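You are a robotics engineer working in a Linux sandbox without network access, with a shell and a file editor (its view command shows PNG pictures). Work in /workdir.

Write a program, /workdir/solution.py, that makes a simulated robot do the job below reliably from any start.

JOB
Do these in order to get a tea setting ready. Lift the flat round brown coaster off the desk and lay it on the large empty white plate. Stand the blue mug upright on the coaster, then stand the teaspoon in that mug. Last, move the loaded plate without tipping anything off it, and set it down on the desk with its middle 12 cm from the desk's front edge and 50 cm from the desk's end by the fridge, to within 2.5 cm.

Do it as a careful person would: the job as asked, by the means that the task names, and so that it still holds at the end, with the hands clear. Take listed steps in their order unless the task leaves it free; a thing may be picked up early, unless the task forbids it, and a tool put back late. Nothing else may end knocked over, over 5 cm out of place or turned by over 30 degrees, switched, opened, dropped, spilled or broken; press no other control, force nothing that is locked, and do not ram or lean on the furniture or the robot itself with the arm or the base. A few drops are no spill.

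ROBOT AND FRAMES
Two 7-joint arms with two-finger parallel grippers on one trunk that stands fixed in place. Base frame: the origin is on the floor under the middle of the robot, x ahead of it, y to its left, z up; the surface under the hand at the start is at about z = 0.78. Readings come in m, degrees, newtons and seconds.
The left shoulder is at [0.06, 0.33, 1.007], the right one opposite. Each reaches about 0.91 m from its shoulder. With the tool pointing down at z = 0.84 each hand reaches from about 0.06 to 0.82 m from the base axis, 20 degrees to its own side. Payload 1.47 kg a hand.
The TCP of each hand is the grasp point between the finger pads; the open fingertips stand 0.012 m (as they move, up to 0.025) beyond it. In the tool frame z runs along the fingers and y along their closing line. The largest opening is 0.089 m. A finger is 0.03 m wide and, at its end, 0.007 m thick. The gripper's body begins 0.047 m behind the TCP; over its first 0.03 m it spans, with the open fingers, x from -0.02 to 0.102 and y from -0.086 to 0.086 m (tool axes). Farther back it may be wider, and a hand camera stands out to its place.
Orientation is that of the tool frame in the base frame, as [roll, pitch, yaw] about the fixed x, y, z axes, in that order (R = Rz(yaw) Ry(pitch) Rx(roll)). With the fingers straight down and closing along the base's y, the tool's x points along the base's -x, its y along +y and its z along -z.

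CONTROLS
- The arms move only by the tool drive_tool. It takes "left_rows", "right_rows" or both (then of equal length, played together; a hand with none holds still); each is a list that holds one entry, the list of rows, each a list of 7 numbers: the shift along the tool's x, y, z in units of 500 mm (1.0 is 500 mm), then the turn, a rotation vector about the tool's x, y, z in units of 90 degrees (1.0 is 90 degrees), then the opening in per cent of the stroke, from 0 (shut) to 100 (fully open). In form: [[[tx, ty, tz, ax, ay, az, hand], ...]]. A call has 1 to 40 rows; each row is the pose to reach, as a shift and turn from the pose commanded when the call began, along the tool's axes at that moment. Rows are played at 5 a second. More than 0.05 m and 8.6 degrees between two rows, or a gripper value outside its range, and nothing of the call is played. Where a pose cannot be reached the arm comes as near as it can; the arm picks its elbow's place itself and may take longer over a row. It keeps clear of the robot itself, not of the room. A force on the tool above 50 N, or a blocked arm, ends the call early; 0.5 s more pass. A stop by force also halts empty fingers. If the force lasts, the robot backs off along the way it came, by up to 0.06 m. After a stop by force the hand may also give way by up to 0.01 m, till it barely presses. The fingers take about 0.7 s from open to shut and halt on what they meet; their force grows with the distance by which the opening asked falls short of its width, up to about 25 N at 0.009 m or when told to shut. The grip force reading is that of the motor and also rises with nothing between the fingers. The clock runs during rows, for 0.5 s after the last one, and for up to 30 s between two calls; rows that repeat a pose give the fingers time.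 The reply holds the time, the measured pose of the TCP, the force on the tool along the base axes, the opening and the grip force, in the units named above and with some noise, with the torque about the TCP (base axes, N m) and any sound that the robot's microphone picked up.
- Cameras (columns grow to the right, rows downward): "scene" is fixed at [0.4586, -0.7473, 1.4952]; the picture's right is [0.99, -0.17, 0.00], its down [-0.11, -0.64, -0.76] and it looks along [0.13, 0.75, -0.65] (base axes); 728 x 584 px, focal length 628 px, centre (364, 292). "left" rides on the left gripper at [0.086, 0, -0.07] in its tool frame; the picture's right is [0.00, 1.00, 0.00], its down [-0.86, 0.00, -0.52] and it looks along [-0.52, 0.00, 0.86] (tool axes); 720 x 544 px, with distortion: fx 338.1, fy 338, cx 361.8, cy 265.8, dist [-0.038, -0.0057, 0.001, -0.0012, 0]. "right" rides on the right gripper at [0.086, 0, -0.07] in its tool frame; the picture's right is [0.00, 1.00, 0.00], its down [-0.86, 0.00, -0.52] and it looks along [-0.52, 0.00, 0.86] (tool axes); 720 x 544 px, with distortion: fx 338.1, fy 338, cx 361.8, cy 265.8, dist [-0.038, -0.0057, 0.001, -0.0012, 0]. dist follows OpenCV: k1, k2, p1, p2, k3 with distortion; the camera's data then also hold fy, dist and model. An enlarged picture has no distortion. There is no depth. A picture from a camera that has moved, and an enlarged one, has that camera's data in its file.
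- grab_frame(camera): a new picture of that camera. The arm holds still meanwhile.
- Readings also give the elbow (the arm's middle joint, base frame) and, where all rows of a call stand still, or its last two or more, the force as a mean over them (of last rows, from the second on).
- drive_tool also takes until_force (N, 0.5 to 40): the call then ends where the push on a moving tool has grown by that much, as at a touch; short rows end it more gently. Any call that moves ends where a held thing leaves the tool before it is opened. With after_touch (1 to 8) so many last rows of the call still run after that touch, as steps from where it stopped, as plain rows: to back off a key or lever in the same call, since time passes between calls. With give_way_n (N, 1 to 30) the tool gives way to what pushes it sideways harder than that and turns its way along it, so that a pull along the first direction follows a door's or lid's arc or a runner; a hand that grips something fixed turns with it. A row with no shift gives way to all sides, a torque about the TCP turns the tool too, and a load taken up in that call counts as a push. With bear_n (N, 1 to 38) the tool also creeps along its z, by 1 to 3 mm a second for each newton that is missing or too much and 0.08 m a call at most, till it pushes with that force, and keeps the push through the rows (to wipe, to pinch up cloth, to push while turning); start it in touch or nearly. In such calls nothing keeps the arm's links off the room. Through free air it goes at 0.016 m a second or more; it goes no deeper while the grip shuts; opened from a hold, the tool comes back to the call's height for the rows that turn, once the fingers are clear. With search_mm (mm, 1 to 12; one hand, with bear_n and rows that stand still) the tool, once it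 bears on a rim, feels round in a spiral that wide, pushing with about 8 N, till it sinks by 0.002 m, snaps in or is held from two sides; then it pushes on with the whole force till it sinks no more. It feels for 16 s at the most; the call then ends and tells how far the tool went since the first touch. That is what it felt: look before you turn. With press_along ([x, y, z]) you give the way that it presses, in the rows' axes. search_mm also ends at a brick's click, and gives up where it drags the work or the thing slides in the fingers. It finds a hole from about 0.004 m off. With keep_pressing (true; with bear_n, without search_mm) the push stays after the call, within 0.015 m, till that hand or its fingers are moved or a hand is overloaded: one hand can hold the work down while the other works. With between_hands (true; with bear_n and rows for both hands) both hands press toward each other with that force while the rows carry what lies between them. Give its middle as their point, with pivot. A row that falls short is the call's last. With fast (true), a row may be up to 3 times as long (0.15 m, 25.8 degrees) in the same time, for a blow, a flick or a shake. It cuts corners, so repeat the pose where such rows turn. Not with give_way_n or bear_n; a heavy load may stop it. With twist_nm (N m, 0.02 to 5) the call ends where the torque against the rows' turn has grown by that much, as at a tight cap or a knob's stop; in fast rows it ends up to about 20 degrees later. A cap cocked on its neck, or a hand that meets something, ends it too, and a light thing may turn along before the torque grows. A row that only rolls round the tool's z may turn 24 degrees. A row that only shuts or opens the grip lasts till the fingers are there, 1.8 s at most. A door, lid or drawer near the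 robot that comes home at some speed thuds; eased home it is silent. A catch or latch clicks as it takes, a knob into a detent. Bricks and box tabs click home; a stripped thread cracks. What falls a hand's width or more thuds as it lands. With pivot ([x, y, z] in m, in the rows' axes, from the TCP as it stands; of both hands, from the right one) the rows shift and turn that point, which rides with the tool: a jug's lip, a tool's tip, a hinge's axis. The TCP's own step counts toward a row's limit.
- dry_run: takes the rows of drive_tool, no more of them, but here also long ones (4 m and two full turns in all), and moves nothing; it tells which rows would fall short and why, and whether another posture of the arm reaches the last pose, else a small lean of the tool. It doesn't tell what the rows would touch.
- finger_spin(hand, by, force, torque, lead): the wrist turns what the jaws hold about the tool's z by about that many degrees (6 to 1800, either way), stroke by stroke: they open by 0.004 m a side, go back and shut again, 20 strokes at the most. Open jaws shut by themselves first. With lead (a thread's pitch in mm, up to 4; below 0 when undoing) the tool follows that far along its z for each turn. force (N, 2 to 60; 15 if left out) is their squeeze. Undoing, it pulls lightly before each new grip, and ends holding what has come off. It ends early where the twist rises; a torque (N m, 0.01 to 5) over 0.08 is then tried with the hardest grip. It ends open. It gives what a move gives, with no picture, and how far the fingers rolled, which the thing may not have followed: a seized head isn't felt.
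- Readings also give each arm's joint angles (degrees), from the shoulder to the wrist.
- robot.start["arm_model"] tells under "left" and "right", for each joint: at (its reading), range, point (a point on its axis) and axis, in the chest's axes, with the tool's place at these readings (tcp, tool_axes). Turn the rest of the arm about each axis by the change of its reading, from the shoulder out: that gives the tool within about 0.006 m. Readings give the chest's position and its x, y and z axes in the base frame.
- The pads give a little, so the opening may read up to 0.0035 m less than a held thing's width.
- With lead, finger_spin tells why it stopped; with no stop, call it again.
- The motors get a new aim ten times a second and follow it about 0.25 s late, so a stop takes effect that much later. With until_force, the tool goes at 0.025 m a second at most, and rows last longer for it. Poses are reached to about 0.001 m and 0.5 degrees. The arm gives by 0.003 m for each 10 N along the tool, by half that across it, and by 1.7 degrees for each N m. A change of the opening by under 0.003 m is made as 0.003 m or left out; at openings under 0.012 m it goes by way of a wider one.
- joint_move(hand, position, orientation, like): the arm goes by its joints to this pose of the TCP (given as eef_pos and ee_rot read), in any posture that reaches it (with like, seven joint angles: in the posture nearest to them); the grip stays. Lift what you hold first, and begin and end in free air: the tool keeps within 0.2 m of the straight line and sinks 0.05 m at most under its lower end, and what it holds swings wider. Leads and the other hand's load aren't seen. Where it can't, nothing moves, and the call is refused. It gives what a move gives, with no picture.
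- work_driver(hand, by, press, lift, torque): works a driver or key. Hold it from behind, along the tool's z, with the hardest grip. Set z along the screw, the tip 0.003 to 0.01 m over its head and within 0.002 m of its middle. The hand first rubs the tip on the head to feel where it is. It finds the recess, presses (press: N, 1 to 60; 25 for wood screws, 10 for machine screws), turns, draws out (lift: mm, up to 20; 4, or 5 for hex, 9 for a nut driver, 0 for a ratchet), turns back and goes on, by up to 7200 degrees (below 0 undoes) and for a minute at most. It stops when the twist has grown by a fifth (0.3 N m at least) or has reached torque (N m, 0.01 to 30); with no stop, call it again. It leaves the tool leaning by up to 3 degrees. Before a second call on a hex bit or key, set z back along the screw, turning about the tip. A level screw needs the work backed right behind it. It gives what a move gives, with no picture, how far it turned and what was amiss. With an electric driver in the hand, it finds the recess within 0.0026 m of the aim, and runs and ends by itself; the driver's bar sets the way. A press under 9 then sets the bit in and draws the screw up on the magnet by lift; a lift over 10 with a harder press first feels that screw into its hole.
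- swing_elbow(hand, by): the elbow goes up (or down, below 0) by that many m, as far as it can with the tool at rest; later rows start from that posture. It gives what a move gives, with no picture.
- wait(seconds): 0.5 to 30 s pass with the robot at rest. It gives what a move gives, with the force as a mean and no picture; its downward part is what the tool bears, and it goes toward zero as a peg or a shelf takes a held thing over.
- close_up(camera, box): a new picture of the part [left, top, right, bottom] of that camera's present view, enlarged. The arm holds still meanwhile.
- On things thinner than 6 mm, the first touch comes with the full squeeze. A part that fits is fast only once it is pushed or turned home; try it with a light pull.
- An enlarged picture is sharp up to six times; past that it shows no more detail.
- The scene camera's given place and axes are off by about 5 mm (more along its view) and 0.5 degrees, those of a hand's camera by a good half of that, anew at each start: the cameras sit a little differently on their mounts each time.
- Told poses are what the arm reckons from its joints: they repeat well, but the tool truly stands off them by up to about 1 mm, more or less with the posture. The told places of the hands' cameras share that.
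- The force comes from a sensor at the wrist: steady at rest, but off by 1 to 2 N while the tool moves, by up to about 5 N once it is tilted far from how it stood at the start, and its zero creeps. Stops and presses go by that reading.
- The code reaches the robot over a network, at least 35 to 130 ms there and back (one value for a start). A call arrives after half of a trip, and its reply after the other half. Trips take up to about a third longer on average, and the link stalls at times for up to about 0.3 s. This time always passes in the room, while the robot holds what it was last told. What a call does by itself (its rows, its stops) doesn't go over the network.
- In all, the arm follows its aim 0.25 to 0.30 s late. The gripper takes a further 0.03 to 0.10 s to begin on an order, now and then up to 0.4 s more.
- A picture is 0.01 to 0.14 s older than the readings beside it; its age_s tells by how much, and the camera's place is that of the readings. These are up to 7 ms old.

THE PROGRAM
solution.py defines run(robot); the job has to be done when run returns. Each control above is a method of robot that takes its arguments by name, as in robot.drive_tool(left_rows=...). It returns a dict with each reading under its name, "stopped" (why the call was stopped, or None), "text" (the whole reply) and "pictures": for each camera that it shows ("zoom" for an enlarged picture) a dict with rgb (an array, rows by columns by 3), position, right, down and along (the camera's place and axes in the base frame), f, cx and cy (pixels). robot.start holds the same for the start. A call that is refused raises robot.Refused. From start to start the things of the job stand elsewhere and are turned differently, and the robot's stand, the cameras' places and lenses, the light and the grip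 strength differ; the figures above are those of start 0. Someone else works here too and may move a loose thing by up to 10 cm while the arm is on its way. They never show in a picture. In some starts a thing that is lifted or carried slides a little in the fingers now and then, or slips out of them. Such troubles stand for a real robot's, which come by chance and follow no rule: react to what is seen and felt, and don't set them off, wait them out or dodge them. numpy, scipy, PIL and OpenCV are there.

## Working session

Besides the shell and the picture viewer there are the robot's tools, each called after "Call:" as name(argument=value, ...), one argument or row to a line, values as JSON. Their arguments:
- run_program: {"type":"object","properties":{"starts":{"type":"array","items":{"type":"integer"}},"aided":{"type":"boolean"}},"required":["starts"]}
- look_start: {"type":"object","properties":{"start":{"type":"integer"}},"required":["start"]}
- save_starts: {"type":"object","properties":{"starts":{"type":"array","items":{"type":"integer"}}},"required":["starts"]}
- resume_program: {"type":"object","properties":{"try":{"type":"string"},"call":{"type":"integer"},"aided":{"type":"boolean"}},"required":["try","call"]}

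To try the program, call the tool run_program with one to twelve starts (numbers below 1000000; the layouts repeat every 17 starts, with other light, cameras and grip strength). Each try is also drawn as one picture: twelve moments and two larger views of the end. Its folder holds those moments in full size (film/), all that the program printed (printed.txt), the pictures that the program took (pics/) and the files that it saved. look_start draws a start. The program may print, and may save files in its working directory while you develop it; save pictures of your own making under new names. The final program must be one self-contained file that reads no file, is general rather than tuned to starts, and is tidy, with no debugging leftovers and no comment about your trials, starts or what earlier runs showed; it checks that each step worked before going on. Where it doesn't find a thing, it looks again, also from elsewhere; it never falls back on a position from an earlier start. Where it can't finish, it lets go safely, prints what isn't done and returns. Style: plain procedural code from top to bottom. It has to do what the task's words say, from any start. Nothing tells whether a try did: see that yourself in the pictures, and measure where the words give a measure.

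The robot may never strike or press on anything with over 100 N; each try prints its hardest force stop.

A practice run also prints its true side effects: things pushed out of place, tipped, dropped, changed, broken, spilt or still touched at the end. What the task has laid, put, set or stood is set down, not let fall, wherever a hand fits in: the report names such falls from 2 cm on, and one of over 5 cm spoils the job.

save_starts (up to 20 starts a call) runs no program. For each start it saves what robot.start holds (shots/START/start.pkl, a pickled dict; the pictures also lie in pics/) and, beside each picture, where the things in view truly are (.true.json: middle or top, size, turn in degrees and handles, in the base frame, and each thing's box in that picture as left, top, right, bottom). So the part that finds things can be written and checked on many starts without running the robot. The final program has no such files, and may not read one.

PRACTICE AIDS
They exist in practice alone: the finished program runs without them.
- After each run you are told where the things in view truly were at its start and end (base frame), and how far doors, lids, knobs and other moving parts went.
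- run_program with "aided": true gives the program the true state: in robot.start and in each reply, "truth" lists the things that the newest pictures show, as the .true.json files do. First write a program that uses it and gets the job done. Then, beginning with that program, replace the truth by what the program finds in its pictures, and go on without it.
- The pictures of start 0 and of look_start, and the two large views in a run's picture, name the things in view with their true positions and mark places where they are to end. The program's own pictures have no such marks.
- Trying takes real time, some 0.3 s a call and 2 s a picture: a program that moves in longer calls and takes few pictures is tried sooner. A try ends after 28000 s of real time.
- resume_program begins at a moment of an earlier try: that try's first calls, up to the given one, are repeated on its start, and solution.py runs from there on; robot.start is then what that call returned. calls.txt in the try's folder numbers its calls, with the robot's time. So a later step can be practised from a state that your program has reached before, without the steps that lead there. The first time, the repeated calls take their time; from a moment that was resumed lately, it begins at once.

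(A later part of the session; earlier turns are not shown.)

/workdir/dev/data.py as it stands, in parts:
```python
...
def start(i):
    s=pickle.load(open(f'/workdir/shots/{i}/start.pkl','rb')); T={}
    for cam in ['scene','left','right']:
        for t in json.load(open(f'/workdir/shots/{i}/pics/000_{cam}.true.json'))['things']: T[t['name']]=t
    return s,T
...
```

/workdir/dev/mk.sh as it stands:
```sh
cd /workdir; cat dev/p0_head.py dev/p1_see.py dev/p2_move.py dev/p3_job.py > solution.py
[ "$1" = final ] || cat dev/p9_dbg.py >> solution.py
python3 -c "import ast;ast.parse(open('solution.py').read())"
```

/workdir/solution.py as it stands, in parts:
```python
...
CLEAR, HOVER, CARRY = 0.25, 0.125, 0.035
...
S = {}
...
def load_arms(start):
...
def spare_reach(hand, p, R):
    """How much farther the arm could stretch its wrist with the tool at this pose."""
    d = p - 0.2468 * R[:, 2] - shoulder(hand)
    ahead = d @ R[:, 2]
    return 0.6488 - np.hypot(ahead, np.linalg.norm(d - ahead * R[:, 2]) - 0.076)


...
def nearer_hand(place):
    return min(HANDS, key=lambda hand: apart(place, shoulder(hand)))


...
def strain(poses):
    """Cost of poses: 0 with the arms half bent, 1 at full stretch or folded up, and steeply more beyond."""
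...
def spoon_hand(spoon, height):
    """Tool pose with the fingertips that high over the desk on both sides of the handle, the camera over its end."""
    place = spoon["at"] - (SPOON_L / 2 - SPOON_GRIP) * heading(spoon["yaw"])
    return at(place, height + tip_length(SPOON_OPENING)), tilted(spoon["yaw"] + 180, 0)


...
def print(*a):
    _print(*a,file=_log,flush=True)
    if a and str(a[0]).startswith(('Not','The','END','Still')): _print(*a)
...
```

```bash
cd /workdir; cat dev/p2_move.py
```

```text
# ---------------------------------------------------------------- moving

def call(control, **arguments):
    reply = getattr(S["robot"], control)(**arguments)
    if "left_eef_pos" in reply:
        S["readings"] = reply
    return reply


def gap(a, b):
    """Distance and angle between two poses."""
    return np.linalg.norm(a[0] - b[0]), np.degrees(Rotation.from_matrix(a[1].T @ b[1]).magnitude())


def blend(a, b, s):
    swing = Rotation.from_matrix(a[1].T @ b[1]).as_rotvec()
    return a[0] + s * (b[0] - a[0]), a[1] @ Rotation.from_rotvec(s * swing).as_matrix()


def play(steps, openings, **options):
    """Play up to 40 steps {hand: pose} as one call and keep track of the commanded poses.

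    Gives the reason why the hands did not arrive, or None.
    """
    rows = {}
    for hand in steps[0]:
        p0, R0 = S["aim"][hand]
        rows[hand + "_rows"] = [[
            [*(R0.T @ (step[hand][0] - p0) / 0.5).tolist(),
             *(Rotation.from_matrix(R0.T @ step[hand][1]).as_rotvec(degrees=True) / 90).tolist(),
             float(np.clip(100 * opening[hand] / STROKE, 0, 100))] for step, opening in zip(steps, openings)]]
    try:
        trouble = stopped = call("drive_tool", **rows, **options)["stopped"]
    except S["robot"].Refused:
        return "refused"
    for hand in steps[0]:
        now, aim = pose(hand), steps[-1][hand]
        if stopped:
            line = [S["aim"][hand]] + [step[hand] for step in steps]
            line = [blend(a, b, s) for a, b in zip(line, line[1:]) for s in np.linspace(0, 1, 11)]
            aim = min(line, key=lambda q: np.dot(gap(q, now), (1, 0.0005)))
        off, angle = gap(aim, now)
        if off > 0.007 or angle > 3:
            aim, trouble = now, trouble or "fell short"
        S["aim"][hand], S["opening"][hand] = aim, openings[-1][hand]
    return trouble


def glide(path, speed=0.2, spin=35.0, opening=None, rest=0, **options):
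    """Follow path(s) -> {hand: pose} from s = 0 to 1, easing in and out; the grip may change on the way."""
    probe = [path(s) for s in np.linspace(0, 1, 6)]
    seconds = max(np.max(np.sum([gap(a[hand], b[hand]) for a, b in zip(probe, probe[1:])], 0) / (speed, spin))
                  for hand in probe[0])
    count = int(np.ceil(max(1.0, 5 * 1.3 * seconds)))
    ramp_up = np.minimum(1, np.minimum(np.arange(count) + 1, count - np.arange(count)) / (1 + 0.2 * count))
    steps = [path(s) for s in [*(np.cumsum(ramp_up) / ramp_up.sum()), *[1.0] * rest]]
    openings = [{hand: S["opening"][hand] if opening is None else opening for hand in probe[0]}] * len(steps)
    for first in range(0, len(steps), 40):
        trouble = play(steps[first:first + 40], openings[first:first + 40], **options)
        if trouble:
            return trouble
    return None


def move(goals, **options):
    """Go straight to {hand: pose}."""
    start = dict(S["aim"])
    return glide(lambda s: {hand: blend(start[hand], goal, s) for hand, goal in goals.items()}, **options)


def shifted(poses, by):
    return {hand: (p + by, R) for hand, (p, R) in poses.items()}


def shift(hands, by, **options):
    return move(shifted({hand: S["aim"][hand] for hand in hands}, np.asarray(by, float)), **options)


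def grip(hands, opening):
    return shift(hands, np.zeros(3), opening=opening, rest=2)


def creep(goals, force=5.0, **options):
    """Go slowly to {hand: pose}; a touch on the way ends it."""
    return move(goals, speed=0.025, until_force=force, **options)


def feel_down(hands, distance, force=3.0):
    """Go down slowly until something is touched, and tell whether it was."""
    return bool(shift(hands, -UP * distance, speed=0.018, until_force=force))


def holds(hand):
    """Whether the shut fingers have something between them."""
    return S["opening"][hand] == 0 and reading(hand, "opening") > 0.0015


def rise(hands):
    """Go straight up, clear of everything on the desk; a stretched arm draws back as it needs to."""
    for _ in range(3):
        goals = {}
        for hand in hands:
            p, R = S["aim"][hand]
            if p[2] < S["desk"] + CLEAR - 0.015:
                p = at(p, CLEAR)
                goals[hand] = (p + heading(bearing(shoulder(hand) - p)) * max(0, 0.02 - spare_reach(hand, p, R)), R)
        if not goals:
            return
        move(goals, speed=0.15)
    raise GiveUp("a hand does not come free")


def swing(hand, p, R):
    """Go to a pose high over the desk by the joints, or by rows where the joints find no way."""
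    try:
        stopped = call("joint_move", hand=hand, position=p.tolist(), like=posture(hand, p, R).tolist(),
                       orientation=Rotation.from_matrix(R).as_euler("xyz", degrees=True).tolist())["stopped"]
    except S["robot"].Refused:
        return move({hand: (p, R)})
    S["aim"][hand] = pose(hand) if stopped else (p, R)
    return stopped


def travel(goals, opening):
    """Bring the empty hands from above to {hand: pose}, no lower than HOVER. Gives the trouble, or None."""
    rise(goals)
    order = list(goals)
    if len(order) == 2 and goals["right"][0][1] < S["aim"]["right"][0][1]:
        order.reverse()
    for hand in order:
        p, R = goals[hand]
        swing(hand, at(p, max(CLEAR, p[2] - S["desk"])), R)
    return move(goals, speed=0.15, opening=opening, rest=1)


# ---------------------------------------------------------------- looking

# Places from which a parked hand's camera sees the desk: ahead, to its own side, tilt, and lean toward the middle.
LOOKOUTS = ((0.42, 0.38, 40, 18), (0.55, 0.25, 45, 0), (0.42, 0.36, 22, 0), (0.58, 0.40, 20, 10))

# For each thing its finder, and the score that is needed in a wide search and in a narrow one.
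FINDERS = {"coaster": (find_coaster, 0.5, 0.4), "plate": (find_plate, 0.4, 0.3), "mug": (find_mug, 0.3, 0.52),
           "mug's wall": (find_wall, 0.4, 0.4), "teaspoon": (find_spoon, 0.63, 0.58),
           "fallen teaspoon": (find_spoon, 0.57, 0.57)}


def park(hands, lookout=LOOKOUTS[0]):
    ahead, aside, tilt, lean = lookout
    goals = {hand: (at((ahead, aside * side_of(hand)), 0.34), turn(heading(0), -side_of(hand) * lean) @ tilted(0, tilt))
             for hand in hands}
    goals = {hand: goal for hand, goal in goals.items() if np.dot(gap(goal, S["aim"][hand]), (1, 0.002)) > 0.01}
    if goals:
        travel(goals, STROKE)


def look(*cameras):
    return [develop(call("grab_frame", camera=camera)["pictures"][camera], camera) for camera in cameras]


def survey(lookout=LOOKOUTS[0]):
    park(HANDS, lookout)
    S["views"] = look("left", "right", "scene")
    S["clutter"] = map_clutter(S["views"])


def spot(name, pics, near=None, reach=0.05, **options):
    """Where the pictures show that thing, within reach of near or anywhere on the desk; None if nowhere."""
    finder, in_passing, up_close = FINDERS[name]
    area = WORK_AREA if near is None else (near[0] - reach, near[0] + reach, near[1] - reach, near[1] + reach)
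    step, needed = (0.0025, in_passing) if area[1] - area[0] > 0.15 else (0.0012, up_close)
    hits = [dict(finder(pic, area, step, **options), camera=pic["position"]) for pic in pics]
    hits = [hit for hit in hits if hit["score"] > needed]
    if not hits:
        return None
    hits = max(([hit for hit in hits if apart(hit["at"], one["at"]) < 0.04] for one in hits),
               key=lambda agreeing: sum(hit["score"] ** 2 for hit in agreeing))
    weights = [hit["score"] ** 2 / (0.05 + np.linalg.norm(hit["camera"] - hit["at"]) ** 2) ** 2 for hit in hits]
    return dict(hits[np.argmax(weights)], at=np.average([hit["at"] for hit in hits], 0, weights))


def search(name, **options):
    """Find a thing in the last survey, else from the other lookouts; round about its last place, if it has one."""
    for lookout in (None, *LOOKOUTS[1:]):
        if lookout:
            survey(lookout)
        found = spot(name, S["views"], S["last"].get(name), 0.15 if name == "plate" else 0.35, **options)
        if found:
            found = spot(name, S["views"], found["at"], 0.04, **options) or found
            S["last"][name] = found["at"]
            return found
    raise GiveUp("the " + name + " is not to be seen")


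def nearer_hand(place):
    return min(HANDS, key=lambda hand: apart(place, shoulder(hand)))


def look_down(place):
    """A picture from straight above that place."""
    hand = nearer_hand(place)
    yaw = bearing(place - shoulder(hand))
    travel({hand: (at(place, CLEAR) - 0.038 * heading(yaw), tilted(yaw, 31))}, STROKE)
    return look(hand)


def drift(name, hand, before, **options):
    """How far a thing has moved since the parked hand's camera saw it at before; None if it is not seen."""
    now = before and spot(name, look(hand), before["at"], 0.12 if name == "plate" else 0.05, **options)
    return now["at"] - before["at"] if now else None


def measure_desk():
    """Find the desk's front edge and its end by the fridge, and from them the plate's goal."""
    for lookout in ((0.42, 0.36, 25, 0), (0.48, 0.45, 15, 0), (0.54, 0.30, 30, -10)):
        park(["left"], lookout)
        pic, = look("left")
        front = find_edge(pic, (0.6, 0.2), 180, 0.4, 0.3)
        end = find_edge(pic, front["at"] - 0.27 * heading(front["yaw"]), front["yaw"] - 90, 0.7, 0.17)
        if min(front["score"], end["score"]) > 0.3 and abs(wrap(front["yaw"] - end["yaw"] - 90)) < 4:
            break
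    else:
        raise GiveUp("the desk's edges are not to be seen")
    S["inward"], S["along"] = -heading(front["yaw"]), heading(front["yaw"] + 90)
    S["corner"] = front["at"] + S["along"] * ((end["at"] - front["at"]) @ S["along"]) - EDGE_ROUNDING * S["inward"]
    S["goal"] = S["corner"] + FROM_FRONT * S["inward"] + FROM_END * S["along"]
```

```bash
cd /workdir; cat dev/p3_job.py
```

```text
# ---------------------------------------------------------------- choosing how to take hold

def strain(poses):
    """Cost of poses: 0 with the arms half bent, 1 at full stretch or folded up, and steeply more beyond."""
    cost = 0.0
    for hand, (p, R) in poses.items():
        spare = spare_reach(hand, p, R)
        cost += max(0, 1 - spare / 0.05) ** 2 + 400 * max(0, 0.005 - spare) + max(0, spare - 0.38) / 0.08
    return cost


def skin(poses, opening):
    """Points all over the hands and wrists, a little outside them."""
    half, tip = opening / 2, tip_length(opening)
    rings = [(tip, 0.015, half + 0.007), (-0.01, 0.016, half + 0.016), (-0.04, 0.016, half + 0.04),
             (-0.07, 0.03, 0.055), (-0.1, 0.05, 0.05), (-0.13, 0.045, 0.045), (-0.17, 0.045, 0.045),
             (-0.21, 0.05, 0.05), (-0.25, 0.05, 0.05)]
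    points = [((x + 0.01) * np.cos(a), (y + 0.01) * np.sin(a), z)
              for z, x, y in rings for a in np.radians(np.arange(0, 360, 30))]
    points += [(x, y, z) for x in (0.07, 0.115) for y in (-0.028, 0.028) for z in (-0.04, -0.075, -0.11)]
    return np.vstack([p + np.array(points) @ R.T for p, R in poses.values()])


def crowding(points, posts=()):
    """How many points lie in the clutter or in a post (place, radius, height)."""
    height = points[:, 2] - S["desk"]
    cells = np.rint((points[:, :2] - WORK_AREA[::2]) / 0.01).astype(int).clip(0, np.array(S["clutter"].shape) - 1)
    inside = np.maximum(height, 0) < S["clutter"][tuple(cells.T)]
    for place, radius, top in posts:
        inside |= (np.hypot(*(points - place).T[:2]) < radius) & (height < top)
    return int(inside.sum())


def handle_bearing(top, pics):
    """Which way the handle of the mug with its mouth at top points."""
    base = top[2] - S["desk"] - MUG_H
    mouths = [spot("mug", [pic], top, 0.025, base=base) for pic in pics]
    return 5.0 * np.argmax(sum(handle_votes(pic, mouth["at"]) for pic, mouth in zip(pics, mouths) if mouth))


def mug_posts(top):
    height = top[2] - S["desk"] + 0.005
    return [(top, MUG_R + 0.005, height), (top + 0.058 * heading(handle_bearing(top, S["views"])), 0.022, height)]


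# ---------------------------------------------------------------- both hands round a flat thing

def new_hold(name, place, radius, lean, opening, **more):
    """Both hands leaning away from place, the ends of their lower pads at radius from it and height over the desk.

    Their cameras face yaw; splay moves both round toward the robot, pitch tips the far side up, and left and
    right are what each hand felt the desk's height to be off by.
    """
    return {"name": name, "place": at(place, 0), "height": 0.0, "radius": radius, "lean": lean, "opening": opening,
            "yaw": 0.0, "splay": 0.0, "pitch": 0.0, "left": 0.0, "right": 0.0, **more}


def pair(hold, **changes):
    h = {**hold, **changes}
    poses, tip = {}, turn(heading(h["yaw"] + 90), -h["pitch"])
    for hand in HANDS:
        side = side_of(hand)
        facing = h["yaw"] + side * h["splay"]
        R = turn(heading(facing), -side * h["lean"]) @ tilted(facing, 0)
        p = h["radius"] * heading(facing + side * 90) - R @ (0, -side * h["opening"] / 2, tip_length(h["opening"]))
        poses[hand] = (at(h["place"], h["height"] + h[hand]) + tip @ p, tip @ R)
    return poses


def best_hold(choices, cost):
    """The cheapest hold that leaves the arms' rolling joints room to either side."""
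    ranked = sorted(choices, key=cost)
    for hold in ranked[:20]:
        if all(np.abs(posture(hand, p, R)[[2, 4, 6]]).max() < 130 for hand, (p, R) in pair(hold).items()):
            return hold
    return ranked[0]


def steer(hold, changes, **options):
    """Change a hold smoothly, and note in it how far that went. Gives the trouble, or None."""
    def between(s):
        return {key: hold[key] + s * (value - hold[key]) for key, value in changes.items()}

    trouble = glide(lambda s: pair(hold, **between(s)), **options)
    hold.update(min(map(between, np.linspace(1, 0, 101 if trouble else 1)),
                    key=lambda part: gap(pair(hold, **part)["left"], S["aim"]["left"])[0]))
    return trouble


def locate(hold):
    """Where both hands see what they reach round. From low down they only see that the plate's mug has stayed put."""
    pics = look(*HANDS)
    if hold["name"] == "plate" and hold["height"] < HOVER:
        mug = hold["place"] + hold["load"]
        seen = spot("mug's wall", pics, mug, base=MUG_BASE)
        return hold["place"] if seen and apart(seen["at"], mug) < 0.02 else None
    seen = spot(hold["name"], pics, hold["place"])
    return seen and seen["at"]


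def settle_pair(hold):
    """Bring both open hands down beside a thing until each feels the desk; False if the thing is not there."""
    hold["height"] = HOVER
    if travel(pair(hold), hold["opening"]):
        return False
    for height, tolerance in ((0.045, 0.02), (0.016, 0.014)):
        place = locate(hold)
        if place is None or apart(place, hold["place"]) > tolerance:
            return False
        if steer(hold, {"place": at(place, 0), "height": height}, speed=0.025, until_force=6):
            return False
    for hand in HANDS:
        if not feel_down([hand], 0.022):
            return False
        hold[hand] = S["aim"][hand][0][2] - pair(hold, height=0.0)[hand][0][2]
    hold["height"] = 0.0
    place = locate(hold)
    return abs(hold["left"] - hold["right"]) < 0.003 and place is not None and apart(place, hold["place"]) < 0.008


def squeeze(hold):
    """The force with which the hands press toward each other, but for the sensors' zero."""
    return float((reading("left", "ft_force") - reading("right", "ft_force")) @ heading(hold["yaw"] + 90)) / 2


def weight(hands):
    return -sum(reading(hand, "ft_force")[2] for hand in hands)


# ---------------------------------------------------------------- the coaster

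COASTER_LEAN, COASTER_OPENING, COASTER_SQUEEZE = 28.0, 0.025, 6.0
TOO_AWKWARD = 3.0


def awkwardness(hold, posts):
    poses = pair(hold)
    return strain(poses) + crowding(skin(poses, hold["opening"]), posts)


def choose_coaster_hold(place, support, posts, wish=0.0):
    """The hold with which both hands best reach round a coaster there; over the plate they may pitch to reach."""
    height, pitches = (0.015, range(0, 21, 4)) if support == "plate" else (0.0, [0])
    choices = (new_hold("coaster", place, COASTER_R + 0.016, COASTER_LEAN, COASTER_OPENING,
                        height=height, yaw=yaw, pitch=pitch) for yaw in range(-60, 61, 5) for pitch in pitches)
    return best_hold(choices, lambda h: awkwardness(h, posts) + h["pitch"] / 12 + abs(h["yaw"] - wish) / 100)


def choose_better_place(place, radius, support, posts):
    """A place close by, with a free way to it, where both hands have room for the coaster."""
    outline = np.array([(radius + 0.005) * heading(a) for a in range(0, 360, 15)])

    def cost(there):
        swept = np.vstack([at(place + s * (there - place), 0.004) + outline for s in (0.25, 0.5, 0.75, 1)])
        return (awkwardness(choose_coaster_hold(there, support, posts), posts) + crowding(swept, posts)
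                + np.sum(~on_desk(swept, 0.01)) + 10 * apart(there, place))

    return min((place + way * heading(a) for way in (0.05, 0.1) for a in range(0, 360, 30)), key=cost)


def slide(name, place, target, posts):
    """Draw the coaster by its middle, or the empty plate by its slope, to target under the shut fingertips."""
    hand, way = nearer_hand(place), at(target, 0) - at(place, 0)
    tip, lead = np.array([-FINGER_W / 2, 0, tip_length(0)]), 0.06 * unit(way) * (name == "plate")

    def cost(R):
        poses = [{hand: (at(there + lead, 0.006) - R @ tip, R)} for there in (place, target)]
        return sum(strain(p) + crowding(skin(p, 0), posts) for p in poses)

    R = min((tilted(bearing(place - shoulder(hand)) + off, tilt) for tilt in (15, 30, 45, 55) for off in (0, -30, 30)),
            key=cost)
    if travel({hand: (at(place + lead, HOVER) - R @ tip, R)}, STROKE):
        return
    seen = spot(name, look(hand), place)
    grip([hand], 0)
    if seen and not creep({hand: (at(seen["at"] + lead, 0.03) - R @ tip, R)}) and feel_down([hand], 0.029):
        shift([hand], way + 0.006 * unit(way), speed=0.03, bear_n=6, press_along=(-R[2]).tolist())
        S["last"][name] = target


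def squeeze_coaster(hold):
    """Bring the lowered hands together until they press on the coaster, and tell whether they do."""
    hold["slack"], radius = squeeze(hold), COASTER_R - 0.004
    for _ in range(3):
        steer(hold, {"radius": radius}, speed=0.02, rest=2)
        missing = COASTER_SQUEEZE - (squeeze(hold) - hold["slack"])
        if missing < 1.5:
            return True
        radius -= min(0.003, missing / 1300)
    return False


def lower_coaster(hold):
    steer(hold, {"height": -0.002}, speed=0.018, until_force=3)


def carry_coaster(hold, plate, posts):
    """Lift the squeezed coaster and lower it onto the middle of the plate, and tell whether it rests there."""
    for _ in range(5):
        if hold["height"] < CARRY and steer(hold, {"height": CARRY}, speed=0.04, rest=2):
            return False
        end = choose_coaster_hold(plate, "plate", posts, hold["yaw"])
        way = [pair(hold, place=hold["place"] + s * (plate - hold["place"]),
                    yaw=hold["yaw"] + s * (end["yaw"] - hold["yaw"])) for s in np.linspace(0.1, 0.9, 9)]
        over = {key: end[key] for key in ("place", "yaw", "pitch")}
        low = {"height": CARRY + COASTER_R * np.sin(np.radians(end["pitch"])) / 2}
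        blocked = any(crowding(skin(poses, COASTER_OPENING), posts) for poses in way)
        for changes in [{"height": HOVER}, over, low] if blocked else [{**over, **low}]:
            if squeeze(hold) - hold["slack"] < 1.5 or steer(hold, changes, speed=0.1, spin=20, rest=2):
                return False
        seen = spot("plate", look(*HANDS), plate, 0.12)
        if seen is None or apart(seen["at"], plate) < 0.004:
            lower_coaster(hold)
            seen = spot("plate", look(*HANDS), plate, 0.12)
            if seen is None or apart(seen["at"], plate) < 0.012:
                return True
        plate = S["last"]["plate"] = seen["at"]
    return False


def lay_coaster():
    for attempt in range(ATTEMPTS):
        plate, coaster = search("plate")["at"], search("coaster")["at"]
        if apart(coaster, plate) < 0.013 + 0.002 * attempt:
            return
        mug = mug_posts(search("mug")["at"])
        around = mug + [(plate, PLATE_R, PLATE_H)]
        hold = choose_coaster_hold(coaster, "desk", around)
        if apart(coaster, plate) < PLATE_R:
            slide("coaster", coaster, plate, mug)
        elif awkwardness(hold, around) > TOO_AWKWARD:
            slide("coaster", coaster, choose_better_place(coaster, COASTER_R, "desk", around), around)
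        elif awkwardness(choose_coaster_hold(plate, "plate", mug), mug) > TOO_AWKWARD:
            slide("plate", plate, choose_better_place(plate, PLATE_R, "plate", mug + [(coaster, 0.07, 0.006)]), mug)
        elif settle_pair(hold):
            if squeeze_coaster(hold) and not carry_coaster(hold, plate, mug):
                lower_coaster(hold)
            steer(hold, {"radius": hold["radius"] + 0.012, "height": hold["height"] + 0.003}, speed=0.02)
            S["last"]["coaster"] = hold["place"]
        survey()
    raise GiveUp("the coaster would not go onto the plate")


# ---------------------------------------------------------------- the mug

MUG_OPENING, MUG_OVER_RIM = 0.036, 0.044


def mug_hand(top, yaw, tilt, side, short=0.0):
    """Tool pose that pinches the mug's wall at its left (side 1) or right, as deep as its round mouth allows."""
    sin, cos = np.sin(np.radians(tilt)), np.cos(np.radians(tilt))
    chord = 0.041
    sunk = min(0.032, (chord - FINGER_W * cos) / sin if chord * cos > FINGER_W else chord * sin)
    corner = top + side * 0.033 * heading(yaw + 90) + (sunk * sin - chord / 2 - short) * heading(yaw) - UP * sunk * cos
    R = tilted(yaw, tilt)
    return corner - R @ (-FINGER_W / 2, 0, tip_length(0.01)), R


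def choose_mug_hold(top, handle, target, hands=HANDS):
    """The hand, bearing, tilt, side and shortfall that reach both the mug and the target and keep off the handle."""
    def cost(choice):
        hand, yaw, tilt, side, short = choice
        there = bearing(target - shoulder(hand))
        return (strain({hand: mug_hand(top + UP * 0.02, yaw, tilt, side, short)})
                + strain({hand: mug_hand(at(target, MUG_H + CARRY), there, tilt, side)})
                + max(0, 75 - abs(wrap(yaw + side * 90 - handle))) / 8 + tilt / 80 + short * 40
                + abs(wrap(yaw - bearing(top - shoulder(hand)))) / 100 + apart(top, shoulder(hand)))

    return min(((hand, bearing(top - shoulder(hand)) + off, tilt, side, short) for hand in hands
                for off in (-30, -15, 0, 15, 30) for tilt in (20, 35, 50, 60) for side in (1, -1)
                for short in (0.0, 0.009)), key=cost)


def choose_mug_turn(hand, foot, handle, target):
    """The turn on the way that leaves the handle pointing ahead or back, clear of where the plate will be held."""
    R = S["aim"][hand][1]
    straight = wrap(bearing(target - shoulder(hand)) - bearing(R[:, 1]) - 90)

    def cost(angle):
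        turned = turn(UP, angle) @ R
        return (strain({hand: (at(target, CARRY) - turned @ foot, turned)}) + abs(angle - straight) / 100
                + 3 * max(0, abs(heading(handle + angle)[1]) - 0.6))

    return min(straight + np.arange(-45, 46, 5), key=cost)


def take_mug(hand, top, handle, target):
    """Pinch the mug's wall and lift it.

    Gives its foot in the tool frame, the opening of the pinch and the handle's bearing, or None.
    """
    base = top[2] - S["desk"] - MUG_H
    _, yaw, tilt, side, short = choose_mug_hold(top, handle, target, [hand])
    p, R = mug_hand(top, yaw, max(tilt, 45), 0)
    if travel({hand: (p - 0.11 * heading(yaw) + UP * 0.1, R)}, MUG_OPENING):
        return None
    for height, tolerance in ((0.05, 0.025), (0.033, 0.012), (0.0, 0.006)):
        pics = look(hand)
        seen = spot("mug", pics, top, base=base)
        if seen is None or apart(seen["at"], top) > tolerance:
            return None
        top = seen["at"]
        if height == 0.05:
            handle = handle_bearing(top, pics + S["views"])
            _, yaw, tilt, side, short = choose_mug_hold(top, handle, target, [hand])
        p, R = mug_hand(top, yaw, tilt, side, short)
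        empty = weight([hand])
        if height == 0.05:
            move({hand: (p + UP * height, R)}, speed=0.12, rest=1)
        else:
            creep({hand: (p + UP * height, R)}, 3)
        if gap(pose(hand), (p + UP * height, R))[0] > 0.006:
            return None
    seen = spot("mug", look(hand, other(hand)), top, base=base)
    if seen is None or apart(seen["at"], top) > 0.012:
        return None
    grip([hand], 0)
    width = reading(hand, "opening")
    trouble = shift([hand], UP * (CARRY - base) - 0.008 * heading(yaw), speed=0.04, rest=3)
    if trouble or not holds(hand) or weight([hand]) - empty < 1.2:
        return None
    return R.T @ (top - UP * MUG_H - short * heading(yaw) - p), width, handle


def carry_mug(hand, foot, width, handle, target):
    """Carry the lifted mug low up to the plate, and on to over the coaster unless it has slid in the fingers."""
    R = turn(UP, choose_mug_turn(hand, foot, handle, target)) @ S["aim"][hand][1]
    back = at(pose(hand)[0] + pose(hand)[1] @ foot, 0) - at(target, 0)
    place = target + min(np.linalg.norm(back), PLATE_R + MUG_R + 0.03) * unit(back)
    watched = spot("plate", look(other(hand)), target, 0.12)
    for _ in range(4):
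        if abs(reading(hand, "opening") - width) > 0.0025:
            return
        if move({hand: (at(place, MUG_OVER_RIM) - R @ foot, R)}, speed=0.12, spin=25, rest=1):
            return
        held = spot("mug", look(hand), place, 0.03, base=MUG_OVER_RIM)
        if held and apart(held["at"], place) > 0.008:
            foot = R.T @ (held["at"] - UP * MUG_H - pose(hand)[0])
        moved = drift("plate", other(hand), watched)
        place = target + moved if moved is not None and np.linalg.norm(moved) > 0.008 else target
        if apart(pose(hand)[0] + R @ foot, place) < 0.004:
            return


def let_go(hand, opening):
    """Lower what the hand may still hold until it rests, and open."""
    if holds(hand):
        feel_down([hand], min(0.15, S["aim"][hand][0][2] - at((0, 0), 0.022)[2]), 3.5)
    grip([hand], opening)


def find_standing_mug(plate):
    """The middle of the mug's mouth, on the desk or on the plate."""
    top = search("mug")["at"]
    if apart(top, plate) < PLATE_R:
        top = (spot("mug", S["views"], top, 0.04, base=MUG_BASE) or {"at": top + UP * MUG_BASE})["at"]
    return top


def inspect_setting():
    """Seen from above: the plate's middle, the mug's mouth, and whether the teaspoon is in it."""
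    for _ in range(2):
        plate = search("plate")["at"]
        pics = S["from above"] = look_down(plate)
        below, mouth = spot("plate", pics, plate), spot("mug", pics, plate, base=MUG_BASE)
        if below and mouth:
            return below["at"], mouth["at"], streak_in_mug(pics[0], mouth["at"]) > 0.135
        survey()
    raise GiveUp("the mug is not to be seen on the plate")


def stand_mug():
    off_middle = np.zeros(3)
    for _ in range(ATTEMPTS):
        plate = search("plate")["at"]
        top = find_standing_mug(plate)
        if apart(top, plate) < 0.05:
            below, mouth, _ = inspect_setting()
            if apart(mouth, below + off_middle) < 0.014:
                return
        elif apart(top, plate) > PLATE_R:
            coaster = spot("coaster", S["views"], plate, 0.035, base=PLATE_FLOOR)
            off_middle = coaster["at"] - plate if coaster else off_middle
        target = plate + off_middle
        handle = handle_bearing(top, S["views"])
        hand = choose_mug_hold(top, handle, target)[0]
        park([other(hand)])
        taken = take_mug(hand, top, handle, target)
        if taken:
            carry_mug(hand, *taken, target)
            S["last"]["mug"] = S["aim"][hand][0]
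        let_go(hand, MUG_OPENING)
        survey()
    raise GiveUp("the mug would not go onto the coaster")


# ---------------------------------------------------------------- the teaspoon

SPOON_OPENING, SPOON_GRIP, SPOON_TILT = 0.02, 0.045, 75.0
BOWL_TIP = np.array([SPOON_GRIP - SPOON_L, 0, tip_length(0.005) - 0.009])


def spoon_hand(spoon, height):
    """Tool pose with the fingertips that high over the desk on both sides of the handle, the camera over its end."""
    place = spoon["at"] - (SPOON_L / 2 - SPOON_GRIP) * heading(spoon["yaw"])
    return at(place, height + tip_length(SPOON_OPENING)), tilted(spoon["yaw"] + 180, 0)


def bowl_hand(x, y, height, yaw, tilt):
    """Tool pose with the held teaspoon's tip that high: level it lies across (x, y), upright it points at it."""
    R = tilted(yaw, tilt)
    return at((x, y), height) - SPOON_L / 2 * (1 - tilt / SPOON_TILT) * heading(yaw) - R @ BOWL_TIP, R


def take_spoon(hand, spoon):
    """Pinch the teaspoon by its handle and lift it, and tell whether it is held."""
    if travel({hand: spoon_hand(spoon, HOVER)}, 0.06):
        return False
    for height, tolerance, opening in ((0.05, 0.025, 0.06), (0.012, 0.01, 0.045)):
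        seen = spot("teaspoon", look(hand), spoon["at"], 0.035, yaws=spoon["yaw"] + np.r_[-12:12.1:2, 174:187:4])
        if seen is None or apart(seen["at"], spoon["at"]) > tolerance or abs(wrap(seen["yaw"] - spoon["yaw"])) > 90:
            return False
        spoon = seen
        if creep({hand: spoon_hand(spoon, height)}, opening=opening):
            return False
    grip([hand], SPOON_OPENING)
    if not feel_down([hand], 0.02, 2.0) or pose(hand)[0][2] > spoon_hand(spoon, 0.005)[0][2]:
        return False
    grip([hand], 0)
    return not shift([hand], UP * 0.03, speed=0.04, rest=1) and holds(hand)


def choose_spoon_way(hand, top):
    """Stations (x, y, height, yaw, tilt) to a free place, round and upright there, and on to above the mug."""
    p, R = S["aim"][hand]
    unwound = bearing(p - shoulder(hand)) - reading(hand, "joint angles")[6]
    facing = unwound + wrap(bearing(R[:, 0]) - unwound)
    here = p + R @ BOWL_TIP + SPOON_L / 2 * heading(facing)
    straight, high = bearing(top - shoulder(hand)), MUG_BASE + MUG_H + 0.025
    yaw = min(straight - side_of(hand) * np.arange(30, 71, 5),
              key=lambda a: strain({hand: bowl_hand(*top[:2], 0.03, a, SPOON_TILT)}) + abs(abs(a - straight) - 50) / 60)
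    posts = [(top, PLATE_R + 0.01, PLATE_H + 0.02), (top, HANDLE_R + 0.01, high)]
    ring = np.array([r * heading(a) + UP * h for a in range(0, 360, 20) for r, h in ((0.085, 0.025), (0.14, 0.09))])

    def cost(place):
        poses = [{hand: bowl_hand(*place[:2], CARRY, yaw, tilt)} for tilt in (0, 40, SPOON_TILT)]
        swept = np.vstack([place + ring, [at(here + s * (place - here), 0.025) for s in np.linspace(0, 1, 10)]])
        return (sum(strain(p) + crowding(skin(p, 0.005), posts) for p in poses) + crowding(swept, posts)
                + 20 * max(0, 0.16 - (place - S["corner"]) @ S["inward"]) + apart(place, here) + 2 * apart(place, top))

    place = min(grid((0.42, 0.7, -0.5, 0.4), 0.03, 0).reshape(-1, 3), key=cost)
    beside, aim = top + 0.12 * unit(place - at(top, 0)), top - 0.004 * heading(yaw)
    return np.array([(*here[:2], CARRY, facing, 0), (*place[:2], CARRY, facing, 0), (*place[:2], CARRY, yaw, 0),
                     (*place[:2], CARRY, yaw, SPOON_TILT), (*beside[:2], high, yaw, SPOON_TILT),
                     (*aim[:2], high, yaw, SPOON_TILT)])


def go_between(hand, a, b):
    return glide(lambda s: {hand: bowl_hand(*(a + s * (b - a)))}, speed=0.12, spin=30)


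def insert_spoon(hand, top):
    """Turn the lifted teaspoon upright low over the desk and stand it in the mug, or else lay it down again."""
    way = choose_spoon_way(hand, top)
    watched, reached = spot("mug", look(other(hand)), top, base=MUG_BASE), 0
    while reached < len(way) - 1 and not go_between(hand, way[reached], way[reached + 1]):
        reached += 1
    if reached == len(way) - 1 and holds(hand):
        moved, yaw = drift("mug", other(hand), watched, base=MUG_BASE), way[-1][3]
        if not watched or (moved is not None and np.linalg.norm(moved) < 0.008):
            floor = bowl_hand(*(top - 0.014 * heading(yaw))[:2], MUG_BASE - 0.01, yaw, SPOON_TILT)
            touched = creep({hand: floor}, 2.5)
            if touched and holds(hand) and pose(hand)[0][2] < floor[0][2] + 0.045:
                shift([hand], UP * 0.002, opening=0.025, rest=2)
                shift([hand], UP * 0.02 - 0.07 * floor[1][:, 2], speed=0.06)
                return
    S["last"]["teaspoon"] = S["aim"][hand][0]
    if holds(hand):
        move({hand: bowl_hand(*way[reached])}, speed=0.05)
        while reached > 2 and not go_between(hand, way[reached], way[reached - 1]):
            reached -= 1


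def clear_spoon(hand, spoon, plate, posts):
    """Pinch a teaspoon that lies too close to things for the usual hold, and lay it down on the open desk."""
    def pinch(along, camera_side, height=0.0):
        place = spoon["at"] + along * heading(spoon["yaw"])
        return {hand: (at(place, height + tip_length(0.03)), tilted(spoon["yaw"] + camera_side, 0))}

    def pinch_cost(choice):
        out = apart(pinch(*choice)[hand][0], plate)
        below_rim = choice[0] > -0.025 and PLATE_R - 0.005 < out < PLATE_R + 0.03
        return crowding(skin(pinch(*choice, PLATE_H / 2), 0.02), posts) + 3 * below_rim - 50 * min(out, 0.15)

    choice = min(((along, side) for along in np.arange(-0.056, 0.013, 0.004) for side in (0, 180)), key=pinch_cost)
    outward = bearing(pinch(*choice)[hand][0] - plate)
    room = np.array([r * heading(a) for a in range(0, 360, 20) for r in (0.04, 0.08, 0.12)])

    def way_cost(way):
        there = at(spoon["at"] + way, 0.004)
        return (crowding(there + room, [(plate, PLATE_R + 0.04, MUG_H)]) + np.sum(~on_desk(there + room, -0.02))
                + strain(shifted(pinch(*choice), way)) + 10 * np.linalg.norm(way))

    way = min((far * heading(outward + off) for far in (0.08, 0.12, 0.16, 0.2) for off in range(-60, 61, 15)),
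              key=way_cost)
    if travel(pinch(*choice, HOVER), 0.03) or creep(pinch(*choice, 0.04)) or not feel_down([hand], 0.045, 2.0):
        return
    grip([hand], 0)
    if holds(hand) and not creep(shifted({hand: S["aim"][hand]}, 0.022 * UP + 0.02 * heading(outward))):
        shift([hand], way - 0.02 * heading(outward), speed=0.05)


def stand_spoon():
    before = None
    for _ in range(ATTEMPTS):
        plate, top, filled = inspect_setting()
        if filled:
            return
        fallen = None
        if before and apart(before["plate"], plate) < 0.015:
            fallen = spot("fallen teaspoon", S["from above"], plate, 0.2, base=0.008, before=before)
        if not fallen or apart(fallen["at"], plate) > PLATE_R + SPOON_L / 2:
            fallen, before = None, dict(S["from above"][0], plate=plate)
        spoon, mug = fallen or search("teaspoon"), mug_posts(top)
        hand = nearer_hand(spoon["at"])
        park([other(hand)])
        if fallen or crowding(skin({hand: spoon_hand(spoon, 0)}, 0.045), mug + [(plate, PLATE_R, PLATE_H)]) > 3:
            clear_spoon(hand, spoon, plate, mug)
            S["last"]["teaspoon"] = S["aim"][hand][0]
        elif take_spoon(hand, spoon):
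            insert_spoon(hand, top)
        let_go(hand, 0.025)
        survey()
    raise GiveUp("the teaspoon would not go into the mug")


# ---------------------------------------------------------------- the loaded plate

PLATE_LEAN, PLATE_OPENING, PLATE_GRIP_R, PLATE_LIFT = 55.0, 0.027, 0.085, 0.02


def choose_plate_hold(plate, top):
    """The hold that reaches the plate's rim with the fingers clear of the mug's handle; the mug is no clutter here."""
    S["clutter"] *= np.linalg.norm(grid(WORK_AREA, 0.01, 0) - at(plate, 0), axis=-1) > PLATE_R
    handle = mug_posts(top)[1:]

    def cost(hold):
        outer, inner = pair(hold), pair(hold, radius=PLATE_GRIP_R)
        points = np.vstack([skin(outer, PLATE_OPENING), skin(inner, PLATE_OPENING)])
        return strain(outer) + crowding(points, handle) / 3 + hold["splay"] / 20 + abs(hold["yaw"]) / 80

    choices = (new_hold("plate", plate, PLATE_R + 0.016, PLATE_LEAN, PLATE_OPENING, height=0.006, yaw=yaw, splay=splay,
                        load=top - plate) for yaw in range(-40, 41, 5) for splay in range(0, 31, 5))
    return best_hold(choices, cost)


def carry_plate(hold):
    """Slide the lowered hands onto the rim, pinch it, and carry the plate just over the desk to its goal."""
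    steer(hold, {"height": 0.001}, speed=0.02, rest=2)
    empty = weight(HANDS)
    if steer(hold, {"radius": PLATE_GRIP_R}, speed=0.02, until_force=15):
        return
    for opening in (0.018, 0.009):
        steer(hold, {"opening": opening}, opening=opening, speed=0.02)
    grip(HANDS, 0)
    if not all(map(holds, HANDS)) or steer(hold, {"height": PLATE_LIFT}, speed=0.025, rest=3):
        return
    if not all(map(holds, HANDS)) or weight(HANDS) - empty < 2.5:
        return
    taken = dict(hold)
    if steer(hold, {"place": S["goal"], "yaw": 0.0}, speed=0.08, spin=15, rest=2) == "fell short":
        steer(hold, {key: (taken[key] + hold[key]) / 2 for key in ("place", "yaw")}, speed=0.08, spin=15, rest=2)


def set_plate_down(hold):
    if hold["height"] > 0.002:
        steer(hold, {"height": 0.001}, speed=0.018, until_force=10, rest=1)
    for opening in (0.009, 0.018, PLATE_OPENING):
        steer(hold, {"opening": opening}, opening=opening, speed=0.02)
    steer(hold, {"radius": PLATE_R + 0.02}, speed=0.03)


def move_plate():
    for _ in range(ATTEMPTS):
        plate, top, _ = inspect_setting()
        if apart(plate, S["goal"]) < 0.012:
            return
        hold = choose_plate_hold(plate, top)
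        if settle_pair(hold):
            carry_plate(hold)
            set_plate_down(hold)
            S["last"].update(plate=hold["place"], mug=hold["place"])
        survey()
    raise GiveUp("the plate would not go to its place")


# ---------------------------------------------------------------- the job

def check_setting():
    plate, top, filled = inspect_setting()
    if apart(top, plate) > 0.035 or not filled:
        raise GiveUp("the mug or the teaspoon has shifted on the way")


def run(robot):
    S.clear()
    S.update({"robot": robot, "readings": robot.start, "desk": DESK_HEIGHT, "desk colour": {}, "last": {}})
    S["aim"] = {hand: pose(hand) for hand in HANDS}
    S["opening"] = {hand: STROKE for hand in HANDS}
    load_arms(robot.start)
    for camera, pic in robot.start["pictures"].items():
        develop(pic, camera)
    to_do = {"coaster on the plate": lay_coaster, "mug on the coaster": stand_mug, "teaspoon in the mug": stand_spoon,
             "plate at its place": move_plate, "setting whole at the end": check_setting}
    try:
        measure_desk()
        survey()
        for step in list(to_do):
            to_do[step]()
            del to_do[step]
        print("The tea setting is ready.")
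    except (GiveUp, robot.Refused) as reason:
        print("Not done: %s (%s)." % (", ".join(to_do), reason))
    try:
        park(HANDS)
    except GiveUp as reason:
        print("Not done: hands away from the desk (%s)." % reason)
```

```bash
cd /workdir; cat dev/x4.py; cat dev/x4.sh; cat dev/edlib.py; cat dev/p9_dbg.py; ls shots | head -30; ls runs | tail -8
```

```text
# ---- experiment: drop the spoon on purpose near the plate
ATTEMPTS=14; _X={'drops':0}; _ins,_insp=insert_spoon,inspect_setting
def inspect_setting():
    r=_insp(); plate=r[0]; t=_D['truth']['teaspoon']; b=np.array(t['centre'])+0.047*np.cos(np.radians(t['tilt']))*heading(t['yaw']); e=2*np.array(t['centre'])-b
    print('   STATE #%d bowl r %.3f handle r %.3f tilt %d z %.3f plate %s filled %s'%(_D['n'],apart(b,plate),apart(e,plate),t['tilt'],t['centre'][2],_D['truth']['side plate']['centre'][:2],r[2])); return r
def insert_spoon(hand,top):
    if _X['drops']==3: return _ins(hand,top)
    _X['drops']+=1; rng=np.random.default_rng(int(1e4*S['readings']['time_s']+1e4*S['goal'][0]))
    way=choose_spoon_way(hand,top)
    for k in range(3):
        if go_between(hand,way[k],way[k+1]): return
    u=rng.uniform(0.3,1.2+0.15*_X['drops']); print('   DROP at',round(u,2))
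    if u<1: go_between(hand,way[3],way[3]+u*(way[4]-way[3]))
    else:
        go_between(hand,way[3],way[4]); go_between(hand,way[4],way[4]+(u-1)*(way[5]-way[4]))
    grip([hand],0.03); S['last']['teaspoon']=S['aim'][hand][0]
def move_plate(): pass
def check_setting(): pass
for d in /workdir/runs/$1_*; do echo == $d; awk '/DROP/{on=1} on' $d/log.txt | grep -E "STATE|DROP|clear_spoon|left the tool|REFUSED|see fallen|see teaspoon search|^Not" | grep -v "travel\|swing\|NONE" | sed 's/<[a-z_]*:[0-9]*//; s/ q\[[^]]*\]//g; s/stopped in row/row/; s/the force on the tool changed by as much.*/touch/; s/ F\[[^]]*\]//; s/ t[0-9]* / /; s/p\[0\.[0-9]* -*0\.[0-9]* /z[/' | cut -c1-110 | awk '/^#/{printf "%s; ",$0; p=1; next} {if(p) print ""; p=0; print}' | grep -v "see teaspoon search"; done
def sub(s,a,b):
    assert s.count(a)==1,(s.count(a),a); return s.replace(a,b)
def between(s,a,b,new):
    i=s.index(a); j=s.index(b,i) if b else len(s); return s[:i]+new+s[j:]


# ---- DEBUG OVERLAY (development only)
import sys as _sys, pickle as _pk, time as _t
_print=print; _log=open('log.txt','w')
def print(*a):
    _print(*a,file=_log,flush=True)
    if a and str(a[0]).startswith(('Not','The','END','Still')): _print(*a)
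_D={'truth':{}, 'n':0, 'pics':[]}
_call,_spot,_run,_develop,_md=call,spot,run,develop,measure_desk
_NAME={'plate':'side plate','fallen teaspoon':'teaspoon'}
def _who():
    f=_sys._getframe(2); out=[]
    while f and len(out)<2:
        n=f.f_code.co_name
        if n not in('play','glide','move','shift','steer','creep','<listcomp>','<genexpr>','look','call','<lambda>'): out.append('%s:%d'%(n,f.f_lineno))
        f=f.f_back
    return '<'.join(out)
def _f(v,k=1): return '['+' '.join('%.*f'%(k,x) for x in v)+']'
def call(control,**a):
    _D['n']+=1
    try: r=_call(control,**a)
    except Exception as e:
        print('#%d %s %s REFUSED %s'%(_D['n'],control,_who(),e)); raise
    if r.get('truth'):
        _D['now']={t['name']:t for t in r['truth']}; 
        for n,t in _D['now'].items():
            o=_D['truth'].get(n)
            if n in('coaster','side plate','mug','teaspoon') and (o is None or np.abs(np.array(o['centre'])-t['centre']).max()>0.0015 or abs(o['tilt']-t['tilt'])>1):
                print('      T',n,t['centre'],t['yaw'],'tilt',t['tilt'],t['foot_top_z']); _D['truth'][n]=t
            elif o is None: _D['truth'][n]=t
    if control in('drive_tool','joint_move'):
        hs=[h for h in HANDS if h+'_rows' in a or a.get('hand')==h]
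        print('#%d t%.0f %s'%(_D['n'],r['time_s'],_who()),*['%s p%s F%s o%.4f%s'%(h[0],_f(r[h+'_eef_pos'],4),_f(r[h+'_ft_force']),r[h+'_opening'],' q'+_f(r[h+'_joint angles'],0)) for h in hs],('STOP '+r['stopped'][:110]) if r['stopped'] else '')
        for l in r['text'].split('\n'):
            if not l.startswith(('stops so far','left_','right_','time_s','chest','left joints','right joints','stopped','truth')) and l.strip(): print('      TXT',l[:200])
        for h in hs:
            if r[h+'_elbow'][2]<1.05: print('      LOW ELBOW',h,r[h+'_elbow'])
    return r
def develop(pic,camera):
    p=_develop(pic,camera); p['camera']=camera; p['n']=_D['n']
    _D['pics'].append({'pic':{k:v for k,v in pic.items() if k!='rgb'},'camera':camera,'n':_D['n'],'readings':{k:v for k,v in S['readings'].items() if k not in('pictures','truth','arm_model')},'truth':dict(_D['truth']),'jpg':cv2.imencode('.png',pic['rgb'])[1] if 0 else None})
    return p
def spot(name,pics,near=None,*a,**k):
    r=_spot(name,pics,near,*a,**k); t=_D['truth'].get(_NAME.get(name,name)); e=''
    if r is not None and t:
        c=np.array(t['centre'])
        if name=='mug': c=c-0.019*heading(t['yaw'])
        e='err '+_f((r['at']-c)[:2]*1000,0)+(' yaw %.0f'%wrap(r['yaw']-t['yaw']) if 'yaw' in r else '')
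    print('   see',name,_who(),''.join(p['camera'][0] for p in pics),'#%d'%pics[-1]['n'],'NONE' if r is None else '%s %.2f %s'%(_f(r['at'][:2],3),r['score'],e))
    return r
def measure_desk(*a):
    _md(*a); t=_D['truth'].get('desk top fridge end')
    print('   goal',_f(S['goal'][:2],4),'yaw %.1f'%bearing(S['inward']),'err '+_f((S['goal'][:2]-np.array(t['top'][:2])+[0.23,0.09])*1000,0) if t else '')
def _wrap(name):
    f=globals()[name]
    def g(*a,**k):
        r=f(*a,**k); print('   choose',name,{k:np.round(v,3).tolist() for k,v in r.items() if k not in("name","lean","opening","left","right","radius")} if isinstance(r,dict) else r); return r
    globals()[name]=g
for _n in [n for n in list(globals()) if n.startswith(('choose_','streak_')) and n not in('choose_coaster_hold','choose_spoon_way')]: _wrap(_n)
def run(robot):
    for t in robot.start.get('truth') or []: _D['truth'][t['name']]=t
    try: _run(robot)
    finally:
        _pk.dump({'pics':_D['pics'],'arm_model':robot.start['arm_model'],'S':{k:S.get(k) for k in('desk','desk colour','corner','inward','along','goal','arm')}},open('dbg.pkl','wb'))
        print('END calls',_D['n'],'t',S['readings']['time_s'])
0
1
10
11
12
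13
14
15
16
17
18
19
2
20
21
22
23
24
25
26
27
28
29
3
30
31
32
33
34
35
025_start226
025_start230
025_start233
025_start235
026_start226
026_start230
026_start233
026_start235
```

```bash
cd /workdir; sh dev/mk.sh final; cat > dev/t33.py <<'E'
import sys,pickle,glob,json,numpy as np
sys.path.insert(0,'/workdir')
from solution import *
out=[]
for d in sorted(glob.glob('/workdir/shots/*'),key=lambda s:int(s.split('/')[-1])):
    st=pickle.load(open(d+'/start.pkl','rb')); S['desk']=0.78; load_arms(st)
    f=glob.glob(d+'/pics/*scene*.true.json')[0]; T=json.load(open(f)); T=T if isinstance(T,list) else T.get('things',T)
    t=[x for x in T if x['name']=='teaspoon'][0]
    sp={'at':np.array(t['centre']),'yaw':t['yaw']}; h=nearer_hand(sp['at'])
    out.append((d.split('/')[-1],h[0],np.round(sp['at'][:2],2).tolist(),round(spare_reach(h,*spoon_hand(sp,HOVER)),3),round(strain({h:spoon_hand(sp,HOVER)}),2)))
for o in sorted(out,key=lambda o:o[3])[:8]+sorted(out,key=lambda o:o[3])[-3:]: print(o)
E
python3 dev/t33.py
```

```text
('3', 'r', [0.65, -0.51], np.float64(0.106), 0.0)
('20', 'r', [0.65, -0.51], np.float64(0.106), 0.0)
('37', 'r', [0.65, -0.51], np.float64(0.106), 0.0)
('23', 'r', [0.6, -0.2], np.float64(0.121), 0.0)
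('6', 'r', [0.6, -0.2], np.float64(0.122), 0.0)
('40', 'r', [0.6, -0.2], np.float64(0.122), 0.0)
('33', 'r', [0.59, -0.28], np.float64(0.153), 0.0)
('16', 'r', [0.59, -0.28], np.float64(0.154), 0.0)
('9', 'r', [0.4, -0.31], np.float64(0.322), 0.0)
('26', 'r', [0.4, -0.31], np.float64(0.322), 0.0)
('43', 'r', [0.4, -0.31], np.float64(0.322), 0.0)
```

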